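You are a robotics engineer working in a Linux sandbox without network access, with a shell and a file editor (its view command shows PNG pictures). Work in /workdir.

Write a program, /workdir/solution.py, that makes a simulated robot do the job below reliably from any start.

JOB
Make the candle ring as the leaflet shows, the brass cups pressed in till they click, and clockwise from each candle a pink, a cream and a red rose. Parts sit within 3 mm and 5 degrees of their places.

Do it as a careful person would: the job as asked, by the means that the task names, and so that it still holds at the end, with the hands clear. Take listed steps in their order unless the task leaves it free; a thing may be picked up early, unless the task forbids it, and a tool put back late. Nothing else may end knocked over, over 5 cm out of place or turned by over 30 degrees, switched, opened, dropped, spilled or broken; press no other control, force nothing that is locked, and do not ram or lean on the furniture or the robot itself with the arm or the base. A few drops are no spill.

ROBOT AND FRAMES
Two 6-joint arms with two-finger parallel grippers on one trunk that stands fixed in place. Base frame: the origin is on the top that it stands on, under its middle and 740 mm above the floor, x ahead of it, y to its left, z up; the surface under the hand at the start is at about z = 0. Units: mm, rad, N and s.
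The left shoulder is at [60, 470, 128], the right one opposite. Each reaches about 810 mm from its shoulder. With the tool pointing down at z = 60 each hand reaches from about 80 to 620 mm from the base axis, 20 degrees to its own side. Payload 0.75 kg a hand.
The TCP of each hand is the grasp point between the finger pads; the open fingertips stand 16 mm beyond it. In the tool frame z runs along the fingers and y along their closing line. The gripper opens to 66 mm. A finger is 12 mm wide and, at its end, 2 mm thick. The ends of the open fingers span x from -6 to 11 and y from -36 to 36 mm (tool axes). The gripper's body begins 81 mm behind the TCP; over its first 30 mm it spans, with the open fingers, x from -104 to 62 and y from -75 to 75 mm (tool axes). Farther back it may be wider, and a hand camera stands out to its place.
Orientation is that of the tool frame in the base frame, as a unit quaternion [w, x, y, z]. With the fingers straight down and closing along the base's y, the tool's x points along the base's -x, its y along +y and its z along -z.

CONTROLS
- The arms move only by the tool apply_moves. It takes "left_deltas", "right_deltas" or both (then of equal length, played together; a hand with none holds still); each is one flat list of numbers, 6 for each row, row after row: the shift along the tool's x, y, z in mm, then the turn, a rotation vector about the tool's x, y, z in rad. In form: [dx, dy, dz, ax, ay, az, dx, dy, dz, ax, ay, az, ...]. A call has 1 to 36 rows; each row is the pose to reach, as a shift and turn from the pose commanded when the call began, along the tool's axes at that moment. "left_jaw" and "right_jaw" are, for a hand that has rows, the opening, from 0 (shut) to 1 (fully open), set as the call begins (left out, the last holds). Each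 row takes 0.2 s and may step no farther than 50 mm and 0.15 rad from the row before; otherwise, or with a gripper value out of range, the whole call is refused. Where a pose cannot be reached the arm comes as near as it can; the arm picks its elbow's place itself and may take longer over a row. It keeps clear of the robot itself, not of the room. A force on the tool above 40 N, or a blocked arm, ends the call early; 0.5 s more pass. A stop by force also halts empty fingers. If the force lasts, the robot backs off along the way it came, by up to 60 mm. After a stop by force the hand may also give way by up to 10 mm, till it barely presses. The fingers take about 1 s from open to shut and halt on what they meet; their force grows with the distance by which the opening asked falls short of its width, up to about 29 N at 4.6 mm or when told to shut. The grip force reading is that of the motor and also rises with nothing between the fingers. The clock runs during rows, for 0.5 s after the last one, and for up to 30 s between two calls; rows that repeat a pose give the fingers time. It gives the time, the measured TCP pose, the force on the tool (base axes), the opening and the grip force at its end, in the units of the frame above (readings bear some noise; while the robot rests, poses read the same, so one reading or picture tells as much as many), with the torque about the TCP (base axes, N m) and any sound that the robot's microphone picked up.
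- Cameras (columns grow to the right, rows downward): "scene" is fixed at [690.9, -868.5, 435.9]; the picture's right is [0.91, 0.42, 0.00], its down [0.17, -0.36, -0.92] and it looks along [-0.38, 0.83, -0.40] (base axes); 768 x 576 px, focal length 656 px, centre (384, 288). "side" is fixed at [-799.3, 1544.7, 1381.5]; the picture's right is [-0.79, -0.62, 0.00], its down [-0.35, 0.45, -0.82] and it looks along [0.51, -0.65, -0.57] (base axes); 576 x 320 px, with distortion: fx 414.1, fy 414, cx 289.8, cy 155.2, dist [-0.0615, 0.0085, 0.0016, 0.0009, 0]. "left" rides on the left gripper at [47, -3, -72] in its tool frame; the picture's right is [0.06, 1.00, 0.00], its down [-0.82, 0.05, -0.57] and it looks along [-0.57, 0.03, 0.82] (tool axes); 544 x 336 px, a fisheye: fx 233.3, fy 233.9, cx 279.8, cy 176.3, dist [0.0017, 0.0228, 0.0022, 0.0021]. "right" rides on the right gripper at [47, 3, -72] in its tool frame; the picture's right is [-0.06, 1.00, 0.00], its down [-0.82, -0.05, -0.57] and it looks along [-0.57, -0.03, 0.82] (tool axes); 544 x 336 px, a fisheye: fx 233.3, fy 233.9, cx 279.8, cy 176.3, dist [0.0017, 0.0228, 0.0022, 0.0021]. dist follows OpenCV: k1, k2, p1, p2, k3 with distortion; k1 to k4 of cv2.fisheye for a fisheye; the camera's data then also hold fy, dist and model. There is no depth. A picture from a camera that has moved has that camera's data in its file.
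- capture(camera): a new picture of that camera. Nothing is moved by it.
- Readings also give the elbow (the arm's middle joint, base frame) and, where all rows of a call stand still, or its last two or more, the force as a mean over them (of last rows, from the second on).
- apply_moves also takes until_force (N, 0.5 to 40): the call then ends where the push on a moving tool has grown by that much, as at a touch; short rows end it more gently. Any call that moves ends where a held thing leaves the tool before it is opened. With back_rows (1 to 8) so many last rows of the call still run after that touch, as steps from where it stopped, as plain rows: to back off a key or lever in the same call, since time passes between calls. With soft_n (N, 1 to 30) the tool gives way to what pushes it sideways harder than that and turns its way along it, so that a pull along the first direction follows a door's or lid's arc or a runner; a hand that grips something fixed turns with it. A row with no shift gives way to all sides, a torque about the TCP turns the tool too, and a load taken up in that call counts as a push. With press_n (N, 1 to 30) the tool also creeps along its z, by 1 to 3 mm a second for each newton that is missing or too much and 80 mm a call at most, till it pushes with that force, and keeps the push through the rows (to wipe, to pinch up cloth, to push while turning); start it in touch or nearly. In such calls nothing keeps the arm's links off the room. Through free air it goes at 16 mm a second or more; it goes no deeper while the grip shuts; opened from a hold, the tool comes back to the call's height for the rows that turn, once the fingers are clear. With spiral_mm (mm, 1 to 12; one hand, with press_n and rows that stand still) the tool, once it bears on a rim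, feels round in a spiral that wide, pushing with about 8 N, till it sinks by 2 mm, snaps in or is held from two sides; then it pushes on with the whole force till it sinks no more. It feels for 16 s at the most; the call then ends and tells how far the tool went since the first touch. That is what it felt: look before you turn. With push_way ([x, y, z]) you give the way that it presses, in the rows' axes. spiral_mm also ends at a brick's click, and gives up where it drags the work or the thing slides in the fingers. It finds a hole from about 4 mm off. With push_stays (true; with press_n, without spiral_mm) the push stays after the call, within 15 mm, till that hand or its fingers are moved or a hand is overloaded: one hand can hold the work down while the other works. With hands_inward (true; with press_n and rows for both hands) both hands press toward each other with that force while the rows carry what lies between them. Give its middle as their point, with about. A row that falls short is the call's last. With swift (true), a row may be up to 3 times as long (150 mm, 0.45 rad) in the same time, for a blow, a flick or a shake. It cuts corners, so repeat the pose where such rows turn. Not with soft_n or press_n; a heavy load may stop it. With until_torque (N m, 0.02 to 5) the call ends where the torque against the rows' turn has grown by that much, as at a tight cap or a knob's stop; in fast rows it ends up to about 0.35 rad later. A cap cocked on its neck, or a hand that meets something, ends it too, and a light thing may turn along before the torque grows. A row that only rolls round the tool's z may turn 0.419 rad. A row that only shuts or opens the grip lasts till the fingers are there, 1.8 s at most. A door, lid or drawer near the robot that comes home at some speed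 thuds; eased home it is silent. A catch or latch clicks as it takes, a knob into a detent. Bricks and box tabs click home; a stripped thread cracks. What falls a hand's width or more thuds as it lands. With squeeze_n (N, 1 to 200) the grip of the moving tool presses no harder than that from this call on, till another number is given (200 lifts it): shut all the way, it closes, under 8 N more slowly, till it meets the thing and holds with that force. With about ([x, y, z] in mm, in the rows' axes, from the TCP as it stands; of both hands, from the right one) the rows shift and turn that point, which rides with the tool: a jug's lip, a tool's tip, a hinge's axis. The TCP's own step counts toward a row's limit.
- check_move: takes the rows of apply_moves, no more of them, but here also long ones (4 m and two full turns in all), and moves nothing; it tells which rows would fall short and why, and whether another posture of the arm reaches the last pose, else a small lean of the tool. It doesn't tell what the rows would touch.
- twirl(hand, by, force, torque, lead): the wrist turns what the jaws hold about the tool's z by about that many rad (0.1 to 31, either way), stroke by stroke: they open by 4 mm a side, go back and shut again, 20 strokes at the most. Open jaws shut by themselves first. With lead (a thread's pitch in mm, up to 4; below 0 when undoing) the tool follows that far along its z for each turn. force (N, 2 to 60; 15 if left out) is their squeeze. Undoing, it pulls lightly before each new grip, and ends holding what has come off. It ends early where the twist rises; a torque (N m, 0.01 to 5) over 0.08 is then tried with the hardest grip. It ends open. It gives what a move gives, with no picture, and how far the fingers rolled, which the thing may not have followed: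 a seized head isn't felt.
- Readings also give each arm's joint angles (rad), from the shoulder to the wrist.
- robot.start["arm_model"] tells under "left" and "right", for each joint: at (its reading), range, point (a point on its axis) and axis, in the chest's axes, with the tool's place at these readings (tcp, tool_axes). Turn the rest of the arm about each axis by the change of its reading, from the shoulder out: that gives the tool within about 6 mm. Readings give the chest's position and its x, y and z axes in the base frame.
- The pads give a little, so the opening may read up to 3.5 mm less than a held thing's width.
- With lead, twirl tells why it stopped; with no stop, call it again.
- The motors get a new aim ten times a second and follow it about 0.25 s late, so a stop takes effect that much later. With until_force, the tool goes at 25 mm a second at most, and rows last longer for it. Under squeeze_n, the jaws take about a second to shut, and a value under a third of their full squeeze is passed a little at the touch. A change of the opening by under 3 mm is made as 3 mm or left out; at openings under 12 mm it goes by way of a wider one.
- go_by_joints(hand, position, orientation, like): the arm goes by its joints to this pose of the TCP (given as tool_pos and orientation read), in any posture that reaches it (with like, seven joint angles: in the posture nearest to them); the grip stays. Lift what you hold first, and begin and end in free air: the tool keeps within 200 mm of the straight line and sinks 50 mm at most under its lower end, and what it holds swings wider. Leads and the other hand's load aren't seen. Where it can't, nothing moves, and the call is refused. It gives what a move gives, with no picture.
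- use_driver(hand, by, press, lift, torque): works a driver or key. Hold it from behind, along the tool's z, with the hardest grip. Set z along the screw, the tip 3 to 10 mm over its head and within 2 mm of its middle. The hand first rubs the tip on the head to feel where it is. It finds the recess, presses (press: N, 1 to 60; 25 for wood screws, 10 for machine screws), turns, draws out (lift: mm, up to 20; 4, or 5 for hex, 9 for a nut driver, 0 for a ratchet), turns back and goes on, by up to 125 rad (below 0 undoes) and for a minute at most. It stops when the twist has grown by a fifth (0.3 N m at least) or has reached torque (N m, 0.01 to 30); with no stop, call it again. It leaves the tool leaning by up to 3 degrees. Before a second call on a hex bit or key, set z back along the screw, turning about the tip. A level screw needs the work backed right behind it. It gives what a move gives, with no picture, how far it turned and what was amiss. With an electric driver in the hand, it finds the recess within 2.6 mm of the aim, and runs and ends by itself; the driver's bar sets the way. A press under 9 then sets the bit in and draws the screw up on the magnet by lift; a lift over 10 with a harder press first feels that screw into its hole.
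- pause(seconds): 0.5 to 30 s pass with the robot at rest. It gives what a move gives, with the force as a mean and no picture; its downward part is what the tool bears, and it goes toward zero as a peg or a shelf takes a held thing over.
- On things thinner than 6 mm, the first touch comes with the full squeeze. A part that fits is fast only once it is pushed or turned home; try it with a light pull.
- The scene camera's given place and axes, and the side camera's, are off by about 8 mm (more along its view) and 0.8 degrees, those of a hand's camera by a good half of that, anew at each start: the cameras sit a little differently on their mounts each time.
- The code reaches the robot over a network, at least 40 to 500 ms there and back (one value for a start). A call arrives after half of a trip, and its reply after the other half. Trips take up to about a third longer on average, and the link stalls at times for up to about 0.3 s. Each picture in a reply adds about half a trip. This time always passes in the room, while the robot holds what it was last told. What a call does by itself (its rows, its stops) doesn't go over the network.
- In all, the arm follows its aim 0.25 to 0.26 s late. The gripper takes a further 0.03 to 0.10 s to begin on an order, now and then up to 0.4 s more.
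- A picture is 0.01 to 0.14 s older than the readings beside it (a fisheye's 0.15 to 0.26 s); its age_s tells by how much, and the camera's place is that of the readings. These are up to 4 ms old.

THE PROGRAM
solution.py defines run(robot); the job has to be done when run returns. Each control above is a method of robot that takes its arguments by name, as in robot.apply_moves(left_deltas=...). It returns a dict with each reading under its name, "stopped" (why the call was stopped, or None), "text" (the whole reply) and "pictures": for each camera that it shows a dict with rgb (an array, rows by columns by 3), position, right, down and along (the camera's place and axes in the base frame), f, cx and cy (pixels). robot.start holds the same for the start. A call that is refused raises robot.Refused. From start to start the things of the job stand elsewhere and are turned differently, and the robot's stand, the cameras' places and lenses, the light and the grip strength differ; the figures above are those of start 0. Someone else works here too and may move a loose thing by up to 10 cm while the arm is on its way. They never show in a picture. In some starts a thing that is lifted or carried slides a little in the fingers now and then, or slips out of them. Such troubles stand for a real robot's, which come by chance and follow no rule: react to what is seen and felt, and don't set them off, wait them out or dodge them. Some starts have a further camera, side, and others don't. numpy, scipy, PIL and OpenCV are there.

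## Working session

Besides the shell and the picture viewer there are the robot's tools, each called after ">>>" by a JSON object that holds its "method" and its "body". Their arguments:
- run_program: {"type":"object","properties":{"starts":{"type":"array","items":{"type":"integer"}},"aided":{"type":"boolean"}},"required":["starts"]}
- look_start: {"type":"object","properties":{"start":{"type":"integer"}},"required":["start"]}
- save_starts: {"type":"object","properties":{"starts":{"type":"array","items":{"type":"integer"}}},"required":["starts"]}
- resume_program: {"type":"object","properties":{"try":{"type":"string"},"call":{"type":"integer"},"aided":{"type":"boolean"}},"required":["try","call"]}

Start 0 reads:
time: 0.0
left_tool_pos: [286.0, 209.9, 315.7]
left_orientation: [-0.003, 0.0, 1.0, 0.004]
left_ft_force: [0.0, 0.0, 0.1]
left_moment: [-0.01, 0.0, 0.0]
left_finger_gap: 66.0
left_finger_force: 0.1
left_joint angles: [0.855, 0.0, 0.0, 1.274, 0.0, 1.878, 0.855]
left_elbow: [99.1, 424.9, 427.9]
right_tool_pos: [286.2, -47.2, 270.0]
right_orientation: [-0.003, -0.001, 1.0, -0.006]
right_ft_force: [-0.7, 0.4, -0.7]
right_moment: [0.04, 0.04, -0.02]
right_finger_gap: 66.0
right_finger_force: 0.0
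right_joint angles: [1.079, 0.539, 0.0, 0.639, 0.0, 1.977, 1.077]
right_elbow: [157.2, -289.0, 354.9]
chest position: [-0.0, 0.1, 128.3]
chest axes: [[1.0, -0.0002, 0.0], [0.0002, 1.0, 0.0], [0.0, 0.0, 1.0]]
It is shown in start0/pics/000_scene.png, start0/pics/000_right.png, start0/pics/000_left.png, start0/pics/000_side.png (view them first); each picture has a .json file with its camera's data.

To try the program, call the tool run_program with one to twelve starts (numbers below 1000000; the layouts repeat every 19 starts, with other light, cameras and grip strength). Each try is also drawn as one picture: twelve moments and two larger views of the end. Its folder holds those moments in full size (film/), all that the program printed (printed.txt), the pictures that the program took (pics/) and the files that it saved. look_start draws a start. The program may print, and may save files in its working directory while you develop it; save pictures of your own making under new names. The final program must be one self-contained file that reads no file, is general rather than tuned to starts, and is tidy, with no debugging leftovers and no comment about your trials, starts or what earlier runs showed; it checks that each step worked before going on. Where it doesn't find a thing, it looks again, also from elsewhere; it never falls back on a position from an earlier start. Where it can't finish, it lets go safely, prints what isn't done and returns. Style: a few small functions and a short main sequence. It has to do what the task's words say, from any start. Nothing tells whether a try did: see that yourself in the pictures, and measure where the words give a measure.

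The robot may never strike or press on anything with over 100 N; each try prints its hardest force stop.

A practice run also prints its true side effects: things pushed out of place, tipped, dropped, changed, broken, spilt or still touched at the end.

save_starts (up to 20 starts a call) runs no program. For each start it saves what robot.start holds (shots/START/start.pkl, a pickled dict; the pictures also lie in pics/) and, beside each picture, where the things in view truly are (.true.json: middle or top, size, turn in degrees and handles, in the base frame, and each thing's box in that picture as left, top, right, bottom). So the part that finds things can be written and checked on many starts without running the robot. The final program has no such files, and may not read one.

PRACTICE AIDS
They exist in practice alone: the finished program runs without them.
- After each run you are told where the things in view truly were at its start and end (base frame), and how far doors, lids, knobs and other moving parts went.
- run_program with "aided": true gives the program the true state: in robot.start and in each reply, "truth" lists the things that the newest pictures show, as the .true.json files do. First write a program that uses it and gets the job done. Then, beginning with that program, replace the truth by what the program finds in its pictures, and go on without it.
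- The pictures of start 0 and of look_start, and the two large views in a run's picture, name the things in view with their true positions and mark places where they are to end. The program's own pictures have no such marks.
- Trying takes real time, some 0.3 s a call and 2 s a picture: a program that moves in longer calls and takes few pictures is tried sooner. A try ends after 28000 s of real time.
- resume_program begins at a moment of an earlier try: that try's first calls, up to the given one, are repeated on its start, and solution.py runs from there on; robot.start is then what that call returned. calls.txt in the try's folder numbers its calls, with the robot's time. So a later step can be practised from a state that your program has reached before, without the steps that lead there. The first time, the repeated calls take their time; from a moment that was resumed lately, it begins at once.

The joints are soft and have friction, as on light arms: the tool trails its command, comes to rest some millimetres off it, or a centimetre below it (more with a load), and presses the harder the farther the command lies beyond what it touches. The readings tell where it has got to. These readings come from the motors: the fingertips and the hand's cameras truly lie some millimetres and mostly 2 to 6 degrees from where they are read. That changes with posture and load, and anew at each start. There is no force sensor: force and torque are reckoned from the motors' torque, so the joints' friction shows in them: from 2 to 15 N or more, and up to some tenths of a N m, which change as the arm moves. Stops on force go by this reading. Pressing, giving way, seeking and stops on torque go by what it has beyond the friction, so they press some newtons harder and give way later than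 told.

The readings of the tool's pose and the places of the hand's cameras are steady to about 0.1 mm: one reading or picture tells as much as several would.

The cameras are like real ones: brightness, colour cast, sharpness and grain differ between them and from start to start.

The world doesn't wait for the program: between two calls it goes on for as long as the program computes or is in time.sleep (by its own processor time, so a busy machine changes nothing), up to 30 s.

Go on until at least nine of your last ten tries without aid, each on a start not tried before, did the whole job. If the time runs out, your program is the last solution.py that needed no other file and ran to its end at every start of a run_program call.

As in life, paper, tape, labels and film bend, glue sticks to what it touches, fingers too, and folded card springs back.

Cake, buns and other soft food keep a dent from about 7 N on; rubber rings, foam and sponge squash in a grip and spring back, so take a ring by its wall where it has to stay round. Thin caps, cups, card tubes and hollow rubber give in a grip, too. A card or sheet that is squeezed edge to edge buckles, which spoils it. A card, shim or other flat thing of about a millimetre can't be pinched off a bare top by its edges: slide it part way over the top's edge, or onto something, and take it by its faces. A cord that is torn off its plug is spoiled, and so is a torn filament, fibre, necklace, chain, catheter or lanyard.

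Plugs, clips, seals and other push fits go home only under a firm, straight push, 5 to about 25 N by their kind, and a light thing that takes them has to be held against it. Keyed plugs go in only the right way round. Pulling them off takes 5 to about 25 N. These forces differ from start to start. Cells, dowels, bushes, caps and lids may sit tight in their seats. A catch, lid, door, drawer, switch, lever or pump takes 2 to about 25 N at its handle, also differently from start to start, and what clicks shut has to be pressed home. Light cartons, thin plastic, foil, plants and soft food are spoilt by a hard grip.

```bash
cd /workdir; ls -laR . | head -60; cat start0/pics/*.json; python3 -c "import cv2, numpy, scipy; print(cv2.__version__, numpy.__version__, scipy.__version__)"; nproc; free -g
```

```text
.:
total 16
drwxr-xr-x  4 agent agent 4096 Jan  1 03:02 .
drwxr-xr-x 22 root  root  4096 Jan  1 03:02 ..
drwxr-xr-x  2 agent agent 4096 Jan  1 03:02 pics
drwxr-xr-x  3 agent agent 4096 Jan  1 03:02 start0

./pics:
total 8
drwxr-xr-x 2 agent agent 4096 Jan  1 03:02 .
drwxr-xr-x 4 agent agent 4096 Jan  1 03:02 ..

./start0:
total 12
drwxr-xr-x 3 agent agent 4096 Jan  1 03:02 .
drwxr-xr-x 4 agent agent 4096 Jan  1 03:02 ..
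drwxr-xr-x 2 agent agent 4096 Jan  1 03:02 pics

./start0/pics:
total 1424
drwxr-xr-x 2 agent agent   4096 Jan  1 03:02 .
drwxr-xr-x 3 agent agent   4096 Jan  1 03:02 ..
-rw-r--r-- 1 agent agent    268 Jan  1  1970 000_left.json
-rw-r--r-- 1 agent agent 273482 Jan  1  1970 000_left.png
-rw-r--r-- 1 agent agent    270 Jan  1  1970 000_right.json
-rw-r--r-- 1 agent agent 302730 Jan  1  1970 000_right.png
-rw-r--r-- 1 agent agent    194 Jan  1  1970 000_scene.json
-rw-r--r-- 1 agent agent 572240 Jan  1  1970 000_scene.png
-rw-r--r-- 1 agent agent    276 Jan  1  1970 000_side.json
-rw-r--r-- 1 agent agent 280040 Jan  1  1970 000_side.png
{"position": [238.6, 207.1, 387.0], "right": [-0.06, 0.9981, 0.0086], "down": [0.8202, 0.0444, 0.5703], "along": [0.5689, 0.0412, -0.8214], "f": 233.3, "cx": 279.8, "cy": 176.3, "fy": 233.9, "dist": [0.0017, 0.0228, 0.0022, 0.0021], "model": "fisheye", "age_s": 0.205}{"position": [239.4, -43.5, 342.3], "right": [0.057, 0.9984, -0.0118], "down": [0.8203, -0.0402, 0.5704], "along": [0.569, -0.0422, -0.8213], "f": 233.3, "cx": 279.8, "cy": 176.3, "fy": 233.9, "dist": [0.0017, 0.0228, 0.0022, 0.0021], "model": "fisheye", "age_s": 0.172}{"position": [690.9, -868.5, 435.9], "right": [0.9093, 0.4161, 0.0], "down": [0.166, -0.3629, -0.9169], "along": [-0.3815, 0.8338, -0.3991], "f": 655.9, "cx": 384.0, "cy": 288.0, "age_s": 0.031}{"position": [-799.3, 1544.7, 1381.5], "right": [-0.7858, -0.6185, 0.0], "down": [-0.3532, 0.4487, -0.8209], "along": [0.5077, -0.6451, -0.571], "f": 414.1, "cx": 289.8, "cy": 155.2, "fy": 414.0, "dist": [-0.0615, 0.0085, 0.0016, 0.0009, 0], "model": "radial", "age_s": 0.044}4.12.0 2.3.5 1.16.1
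2
               total        used        free      shared  buff/cache   available
Mem:               3           0           3           0           0           3
Swap:              0           0           0
```

View /workdir/start0/pics/000_scene.png

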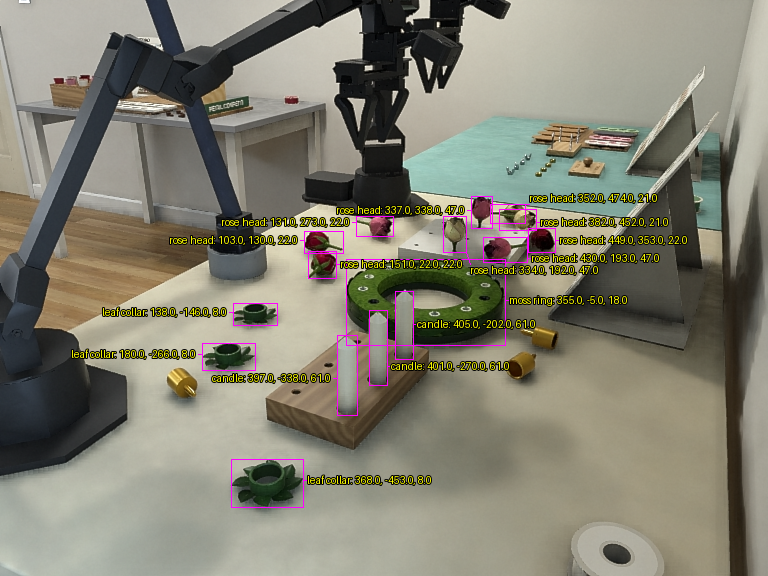

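View /workdir/start0/pics/000_right.png

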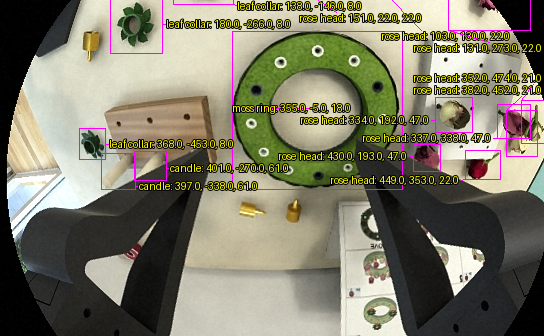

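View /workdir/start0/pics/000_left.png

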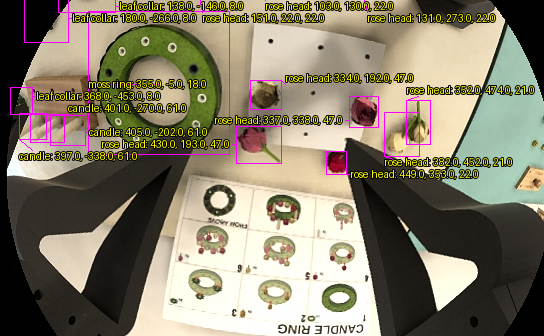

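View /workdir/start0/pics/000_side.png

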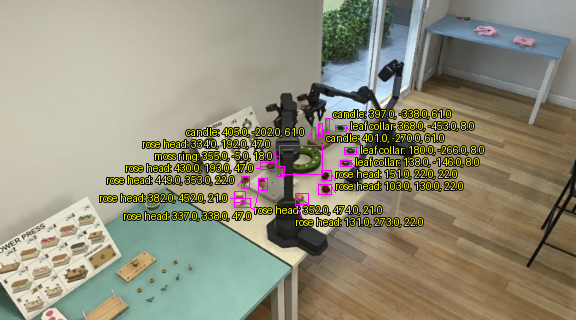

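>>> {"method": "save_starts", "body": {"starts": [0,1,2,3,4,5,6,7,8,9,10,11,12,13,14,15,16,17,18]}}

```text
shots/0: start.pkl, pics/000_scene.true.json, pics/000_right.true.json, pics/000_left.true.json, pics/000_side.true.json
shots/1: start.pkl, pics/000_scene.true.json, pics/000_right.true.json, pics/000_left.true.json, pics/000_side.true.json
shots/2: start.pkl, pics/000_scene.true.json, pics/000_right.true.json, pics/000_left.true.json, pics/000_side.true.json
shots/3: start.pkl, pics/000_scene.true.json, pics/000_right.true.json, pics/000_left.true.json, pics/000_side.true.json
shots/4: start.pkl, pics/000_scene.true.json, pics/000_right.true.json, pics/000_left.true.json, pics/000_side.true.json
shots/5: start.pkl, pics/000_scene.true.json, pics/000_right.true.json, pics/000_left.true.json, pics/000_side.true.json
shots/6: start.pkl, pics/000_scene.true.json, pics/000_right.true.json, pics/000_left.true.json, pics/000_side.true.json
shots/7: start.pkl, pics/000_scene.true.json, pics/000_right.true.json, pics/000_left.true.json, pics/000_side.true.json
shots/8: start.pkl, pics/000_scene.true.json, pics/000_right.true.json, pics/000_left.true.json, pics/000_side.true.json
shots/9: start.pkl, pics/000_scene.true.json, pics/000_right.true.json, pics/000_left.true.json, pics/000_side.true.json
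shots/10: start.pkl, pics/000_scene.true.json, pics/000_right.true.json, pics/000_left.true.json, pics/000_side.true.json
shots/11: start.pkl, pics/000_scene.true.json, pics/000_right.true.json, pics/000_left.true.json, pics/000_side.true.json
shots/12: start.pkl, pics/000_scene.true.json, pics/000_right.true.json, pics/000_left.true.json, pics/000_side.true.json
shots/13: start.pkl, pics/000_scene.true.json, pics/000_right.true.json, pics/000_left.true.json, pics/000_side.true.json
shots/14: start.pkl, pics/000_scene.true.json, pics/000_right.true.json, pics/000_left.true.json, pics/000_side.true.json
shots/15: start.pkl, pics/000_scene.true.json, pics/000_right.true.json, pics/000_left.true.json, pics/000_side.true.json
shots/16: start.pkl, pics/000_scene.true.json, pics/000_right.true.json, pics/000_left.true.json, pics/000_side.true.json
shots/17: start.pkl, pics/000_scene.true.json, pics/000_right.true.json, pics/000_left.true.json, pics/000_side.true.json
shots/18: start.pkl, pics/000_scene.true.json, pics/000_right.true.json, pics/000_left.true.json, pics/000_side.true.json
```

```bash
cd /workdir; ls shots/0 shots/0/pics; cat shots/0/pics/000_scene.true.json; echo; python3 -c "
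import pickle,pprint
s=pickle.load(open('shots/0/start.pkl','rb'))
for k,v in s.items():
    if k=='pictures':
        for c,p in v.items(): print(c,{a:(b.shape if a=='rgb' else b) for a,b in p.items()})
    else: print(k,':',v)
"
```

```text
shots/0:
pics
start.pkl

shots/0/pics:
000_left.json
000_left.png
000_left.true.json
000_right.json
000_right.png
000_right.true.json
000_scene.json
000_scene.png
000_scene.true.json
000_side.json
000_side.png
000_side.true.json
{"time_s": 0.0, "things": [{"name": "moss ring", "centre": [355.0, -5.0, 18.0], "size": [240.0, 240.0, 36.0], "yaw": -90.0, "tilt": 0, "foot_top_z": [0.0, 36.0], "box": [346, 259, 505, 345]}, {"name": "leaf collar", "centre": [138.0, -146.0, 8.0], "size": [69.0, 69.0, 16.0], "yaw": -147.0, "tilt": 0, "foot_top_z": [0.0, 16.0], "box": [233, 303, 277, 325]}, {"name": "candle", "centre": [405.0, -202.0, 61.0], "size": [20.0, 20.0, 110.0], "yaw": -93.0, "tilt": 0, "foot_top_z": [6.0, 116.0], "box": [395, 291, 413, 359]}, {"name": "leaf collar", "centre": [180.0, -266.0, 8.0], "size": [69.0, 69.0, 16.0], "yaw": 177.0, "tilt": 0, "foot_top_z": [0.0, 16.0], "box": [202, 343, 255, 370]}, {"name": "candle", "centre": [401.0, -270.0, 61.0], "size": [20.0, 20.0, 110.0], "yaw": -93.0, "tilt": 0, "foot_top_z": [6.0, 116.0], "box": [369, 310, 387, 385]}, {"name": "leaf collar", "centre": [368.0, -453.0, 8.0], "size": [69.0, 69.0, 16.0], "yaw": 136.0, "tilt": 0, "foot_top_z": [0.0, 16.0], "box": [231, 459, 303, 507]}, {"name": "candle", "centre": [397.0, -338.0, 61.0], "size": [20.0, 20.0, 110.0], "yaw": -93.0, "tilt": 0, "foot_top_z": [6.0, 116.0], "box": [337, 335, 357, 415]}, {"name": "rose head", "centre": [151.0, 22.0, 22.0], "size": [43.0, 43.0, 84.0], "yaw": -173.0, "tilt": 90, "foot_top_z": [0.0, 43.0], "box": [308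, 251, 336, 278]}, {"name": "rose head", "centre": [382.0, 452.0, 21.0], "size": [43.0, 43.0, 84.0], "yaw": 74.0, "tilt": 90, "foot_top_z": [-6.0, 47.0], "box": [499, 209, 536, 230]}, {"name": "rose head", "centre": [430.0, 193.0, 47.0], "size": [43.0, 43.0, 84.0], "yaw": -39.0, "tilt": 90, "foot_top_z": [16.0, 77.0], "box": [483, 237, 527, 262]}, {"name": "rose head", "centre": [103.0, 130.0, 22.0], "size": [43.0, 43.0, 84.0], "yaw": -104.0, "tilt": 90, "foot_top_z": [0.0, 43.0], "box": [304, 231, 343, 253]}, {"name": "rose head", "centre": [352.0, 474.0, 21.0], "size": [43.0, 43.0, 84.0], "yaw": -66.0, "tilt": 90, "foot_top_z": [-10.0, 51.0], "box": [490, 204, 525, 223]}, {"name": "rose head", "centre": [337.0, 338.0, 47.0], "size": [43.0, 43.0, 84.0], "yaw": -95.0, "tilt": 2, "foot_top_z": [4.0, 90.0], "box": [471, 196, 492, 228]}, {"name": "rose head", "centre": [449.0, 353.0, 22.0], "size": [43.0, 43.0, 84.0], "yaw": 35.0, "tilt": 90, "foot_top_z": [0.0, 43.0], "box": [528, 228, 555, 252]}, {"name": "rose head", "centre": [334.0, 192.0, 47.0], "size": [43.0, 43.0, 84.0], "yaw": 47.0, "tilt": 2, "foot_top_z": [4.0, 90.0], "box": [443, 216, 466, 252]}, {"name": "rose head", "centre": [131.0, 273.0, 22.0], "size": [43.0, 43.0, 84.0], "yaw": 78.0, "tilt": 90, "foot_top_z": [0.0, 43.0], "box": [356, 216, 393, 236]}]}
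stopped : None
text : time: 0.0
left_tool_pos: [286.0, 209.9, 315.7]
left_orientation: [-0.003, 0.0, 1.0, 0.004]
left_ft_force: [0.0, 0.0, 0.1]
left_moment: [-0.01, 0.0, 0.0]
left_finger_gap: 66.0
left_finger_force: 0.1
left_joint angles: [0.855, 0.0, 0.0, 1.274, 0.0, 1.878, 0.855]
left_elbow: [99.1, 424.9, 427.9]
right_tool_pos: [286.2, -47.2, 270.0]
right_orientation: [-0.003, -0.001, 1.0, -0.006]
right_ft_force: [-0.7, 0.4, -0.7]
right_moment: [0.04, 0.04, -0.02]
right_finger_gap: 66.0
right_finger_force: 0.0
right_joint angles: [1.079, 0.539, 0.0, 0.639, 0.0, 1.977, 1.077]
right_elbow: [157.2, -289.0, 354.9]
chest position: [-0.0, 0.1, 128.3]
chest axes: [[1.0, -0.0002, 0.0], [0.0002, 1.0, 0.0], [0.0, 0.0, 1.0]]
time : 0.0
left_tool_pos : [286.0, 209.9, 315.7]
left_orientation : [-0.003, 0.0, 1.0, 0.004]
left_ft_force : [0.0, 0.0, 0.1]
left_moment : [-0.01, 0.0, 0.0]
left_finger_gap : 66.0
left_finger_force : 0.1
left_joint angles : [0.855, 0.0, 0.0, 1.274, 0.0, 1.878, 0.855]
left_elbow : [99.1, 424.9, 427.9]
right_tool_pos : [286.2, -47.2, 270.0]
right_orientation : [-0.003, -0.001, 1.0, -0.006]
right_ft_force : [-0.7, 0.4, -0.7]
right_moment : [0.04, 0.04, -0.02]
right_finger_gap : 66.0
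right_finger_force : 0.0
right_joint angles : [1.079, 0.539, 0.0, 0.639, 0.0, 1.977, 1.077]
right_elbow : [157.2, -289.0, 354.9]
chest position : [-0.0, 0.1, 128.3]
chest axes : [[1.0, -0.0002, 0.0], [0.0002, 1.0, 0.0], [0.0, 0.0, 1.0]]
scene {'position': array([ 690.9, -868.5,  435.9]), 'right': array([0.9093, 0.4161, 0.    ]), 'down': array([ 0.166 , -0.3629, -0.9169]), 'along': array([-0.3815,  0.8338, -0.3991]), 'f': 655.9, 'cx': 384.0, 'cy': 288.0, 'age_s': 0.031, 'rgb': (576, 768, 3)}
right {'position': array([239.4, -43.5, 342.3]), 'right': array([ 0.057 ,  0.9984, -0.0118]), 'down': array([ 0.8203, -0.0402,  0.5704]), 'along': array([ 0.569 , -0.0422, -0.8213]), 'f': 233.3, 'cx': 279.8, 'cy': 176.3, 'fy': 233.9, 'dist': array([0.0017, 0.0228, 0.0022, 0.0021]), 'model': 'fisheye', 'age_s': 0.172, 'rgb': (336, 544, 3)}
left {'position': array([238.6, 207.1, 387. ]), 'right': array([-0.06  ,  0.9981,  0.0086]), 'down': array([0.8202, 0.0444, 0.5703]), 'along': array([ 0.5689,  0.0412, -0.8214]), 'f': 233.3, 'cx': 279.8, 'cy': 176.3, 'fy': 233.9, 'dist': array([0.0017, 0.0228, 0.0022, 0.0021]), 'model': 'fisheye', 'age_s': 0.205, 'rgb': (336, 544, 3)}
side {'position': array([-799.3, 1544.7, 1381.5]), 'right': array([-0.7858, -0.6185,  0.    ]), 'down': array([-0.3532,  0.4487, -0.8209]), 'along': array([ 0.5077, -0.6451, -0.571 ]), 'f': 414.1, 'cx': 289.8, 'cy': 155.2, 'fy': 414.0, 'dist': array([-0.0615,  0.0085,  0.0016,  0.0009,  0.    ]), 'model': 'radial', 'age_s': 0.044, 'rgb': (320, 576, 3)}
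arm_model : {'left': {'at': [0.85556, 0.00017, 0.0, 1.27426, 0.0, 1.87763, 0.85451], 'range': [[-3.05433, 3.05433], [-1.81514, 1.22173], [0.0, 0.0], [0.03491, 3.10669], [-3.05433, 3.05433], [-1.8326, 2.19911], [-3.05433, 3.05433]], 'point': [[60.0, 470.0, -48.0], [60.0, 470.0, 0.0], [60.0, 470.0, 0.0], [99.1, 425.0, 300.0], [224.5, 280.6, 358.4], [287.2, 208.4, 387.6], [286.5, 209.2, 282.9]], 'axis': [[0.0, 0.0, -1.0], [0.755, 0.6558, 0.0], [0.0, 0.0, 0.0], [0.755, 0.6558, 0.0], [-0.6272, 0.7221, -0.292], [0.755, 0.6558, 0.0], [0.0068, -0.0079, 0.9999]], 'slides': [False, False, False, False, False, False, False], 'tcp': [285.9, 210.0, 187.9], 'tool_axes': [[-1.0, 0.0004, 0.0061], [0.0004, 1.0, 0.0079], [-0.0061, 0.0079, -1.0]]}, 'right': {'at': [1.07949, 0.53896, 0.0, 0.63949, 0.00052, 1.97676, 1.07669], 'range': [[-3.05433, 3.05433], [-1.81514, 1.22173], [0.0, 0.0], [0.03491, 3.10669], [-3.05433, 3.05433], [-1.8326, 2.19911], [-3.05433, 3.05433]], 'point': [[60.0, -470.0, -48.0], [60.0, -470.0, 0.0], [60.0, -470.0, 0.0], [156.8, -289.2, 227.0], [243.9, -126.3, 303.5], [287.5, -44.8, 341.7], [286.8, -46.0, 237.0]], 'axis': [[0.0, 0.0, 1.0], [-0.8817, 0.4718, 0.0], [0.0, 0.0, 0.0], [-0.8817, 0.4718, 0.0], [0.436, 0.8147, 0.3824], [-0.8818, 0.4716, 0.0005], [-0.0068, -0.0117, -0.9999]], 'slides': [False, False, False, False, False, False, False], 'tcp': [286.3, -47.1, 142.0], 'tool_axes': [[-1.0, -0.0021, 0.0061], [-0.0022, 0.9999, -0.0117], [-0.006, -0.0117, -0.9999]]}}
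```

```bash
cd /workdir; mkdir -p v; python3 -c "
import pickle,cv2,numpy as np
for g in range(5):
  ims=[]
  for i in range(4*g,min(4*g+4,19)):
    s=pickle.load(open(f'shots/{i}/start.pkl','rb'))
    im=s['pictures']['scene']['rgb'][:,:,::-1].copy()
    cv2.putText(im,str(i),(10,30),0,1,(0,0,255),2)
    ims.append(im)
    print(i,list(s['pictures']),s['pictures']['scene']['position'],s['pictures']['scene']['f'],s['left_tool_pos'],s['right_tool_pos'],s['arm_model']['left']['point'][1],s['arm_model']['right']['point'][1],s['chest position'])
  while len(ims)<4: ims.append(ims[0]*0)
  cv2.imwrite(f'v/sc{g}.png',np.vstack([np.hstack(ims[:2]),np.hstack(ims[2:])]))
s=pickle.load(open('shots/0/start.pkl','rb'))
cv2.imwrite('v/l0.png',cv2.resize(s['pictures']['left']['rgb'][:,:,::-1],None,fx=3,fy=3,interpolation=cv2.INTER_CUBIC)[::-1,::-1])
"
```

```text
0 ['scene', 'right', 'left', 'side'] [ 690.9 -868.5  435.9] 655.9 [286.0, 209.9, 315.7] [286.2, -47.2, 270.0] [60.0, 470.0, 0.0] [60.0, -470.0, 0.0] [-0.0, 0.1, 128.3]
1 ['scene', 'right', 'left', 'side'] [  544.6 -1286.8   548.9] 791.3 [297.3, 193.6, 268.9] [330.4, -126.4, 222.4] [60.0, 470.0, 0.0] [60.0, -470.0, 0.0] [-0.1, 0.1, 128.0]
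2 ['scene', 'right', 'left', 'side'] [250. 941. 386.] 620.4 [316.8, 158.4, 249.4] [330.1, -129.1, 222.7] [60.0, 470.0, 0.0] [60.0, -470.0, 0.0] [-0.0, -0.1, 128.1]
3 ['scene', 'right', 'left', 'side'] [-456.6 -684.   541.7] 609.9 [346.7, 75.7, 252.5] [354.6, -221.2, 223.5] [60.0, 470.0, 0.0] [60.0, -470.0, 0.0] [-0.0, -0.2, 127.9]
4 ['scene', 'right', 'left', 'side'] [-803.2 1396.3  554.6] 791.3 [314.8, 163.7, 281.2] [322.9, -144.8, 222.2] [60.0, 470.0, 0.0] [60.0, -470.0, 0.0] [-0.1, 0.0, 127.9]
5 ['scene', 'right', 'left', 'side'] [-366.   596.7  579.5] 654.8 [326.2, 138.7, 254.2] [327.3, -136.5, 223.1] [60.0, 470.0, 0.0] [60.0, -470.0, 0.0] [-0.1, 0.0, 128.0]
6 ['scene', 'right', 'left', 'side'] [-443.2 1002.9  649.8] 791.3 [332.4, 123.2, 222.4] [331.3, -124.6, 222.1] [60.0, 470.0, 0.0] [60.0, -470.0, 0.0] [0.2, -0.1, 127.9]
7 ['scene', 'right', 'left', 'side'] [ 476.  -890.3  561.3] 599.0 [310.2, 171.7, 286.4] [273.5, -96.9, 266.7] [60.0, 470.0, 0.0] [60.0, -470.0, 0.0] [0.1, -0.0, 128.1]
8 ['scene', 'right', 'left', 'side'] [314.9 978.7 391.9] 715.8 [337.1, 107.3, 222.2] [316.6, -157.8, 222.9] [60.0, 470.0, 0.0] [60.0, -470.0, 0.0] [0.0, -0.0, 128.1]
9 ['scene', 'right', 'left', 'side'] [ 283.9 -892.5  477.2] 672.4 [306.9, 177.7, 260.4] [278.5, -81.6, 260.1] [60.0, 470.0, 0.0] [60.0, -470.0, 0.0] [0.1, -0.1, 128.0]
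10 ['scene', 'right', 'left', 'side'] [  291.6 -1003.2   397.8] 760.9 [276.6, 87.4, 281.3] [324.6, -141.3, 223.6] [60.0, 470.0, 0.0] [60.0, -470.0, 0.0] [-0.1, -0.1, 127.9]
11 ['scene', 'right', 'left', 'side'] [113.6 908.  348.4] 671.5 [343.3, 88.2, 252.2] [347.7, -233.4, 224.1] [60.0, 470.0, 0.0] [60.0, -470.0, 0.0] [0.1, -0.0, 128.0]
12 ['scene', 'right', 'left', 'side'] [ 352.7 -937.7  379.7] 769.3 [324.8, 141.6, 223.1] [357.6, -218.1, 224.3] [60.0, 470.0, 0.0] [60.0, -470.0, 0.0] [0.0, -0.1, 127.9]
13 ['scene', 'right', 'left', 'side'] [ 20.6 937.1 395.6] 574.4 [289.6, 204.7, 277.4] [353.1, -32.6, 221.0] [60.0, 470.0, 0.0] [60.0, -470.0, 0.0] [-0.0, -0.0, 128.0]
14 ['scene', 'right', 'left', 'side'] [ 73.8 865.3 486.5] 746.0 [296.7, 194.1, 300.6] [335.6, -112.8, 224.3] [60.0, 470.0, 0.0] [60.0, -470.0, 0.0] [-0.0, -0.0, 128.0]
15 ['scene', 'right', 'left', 'side'] [  139.2 -1019.1   447.2] 703.8 [343.1, 89.5, 254.6] [309.9, -172.2, 256.6] [60.0, 470.0, 0.0] [60.0, -470.0, 0.0] [-0.1, -0.1, 128.0]
16 ['scene', 'right', 'left', 'side'] [  685.  -1075.5   648.4] 791.3 [340.6, 96.6, 222.0] [301.9, -185.3, 267.4] [60.0, 470.0, 0.0] [60.0, -470.0, 0.0] [0.0, 0.1, 128.1]
17 ['scene', 'right', 'left', 'side'] [ 509.1 1233.7  426.9] 791.3 [341.7, 94.5, 222.7] [324.0, -142.9, 247.0] [60.0, 470.0, 0.0] [60.0, -470.0, 0.0] [-0.1, -0.1, 128.1]
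18 ['scene', 'right', 'left', 'side'] [   33.  -1022.2   476.2] 791.3 [299.9, 291.6, 299.2] [390.3, -623.2, 211.1] [60.0, 470.0, 0.0] [60.0, -470.0, 0.0] [-0.0, -0.1, 128.0]
```

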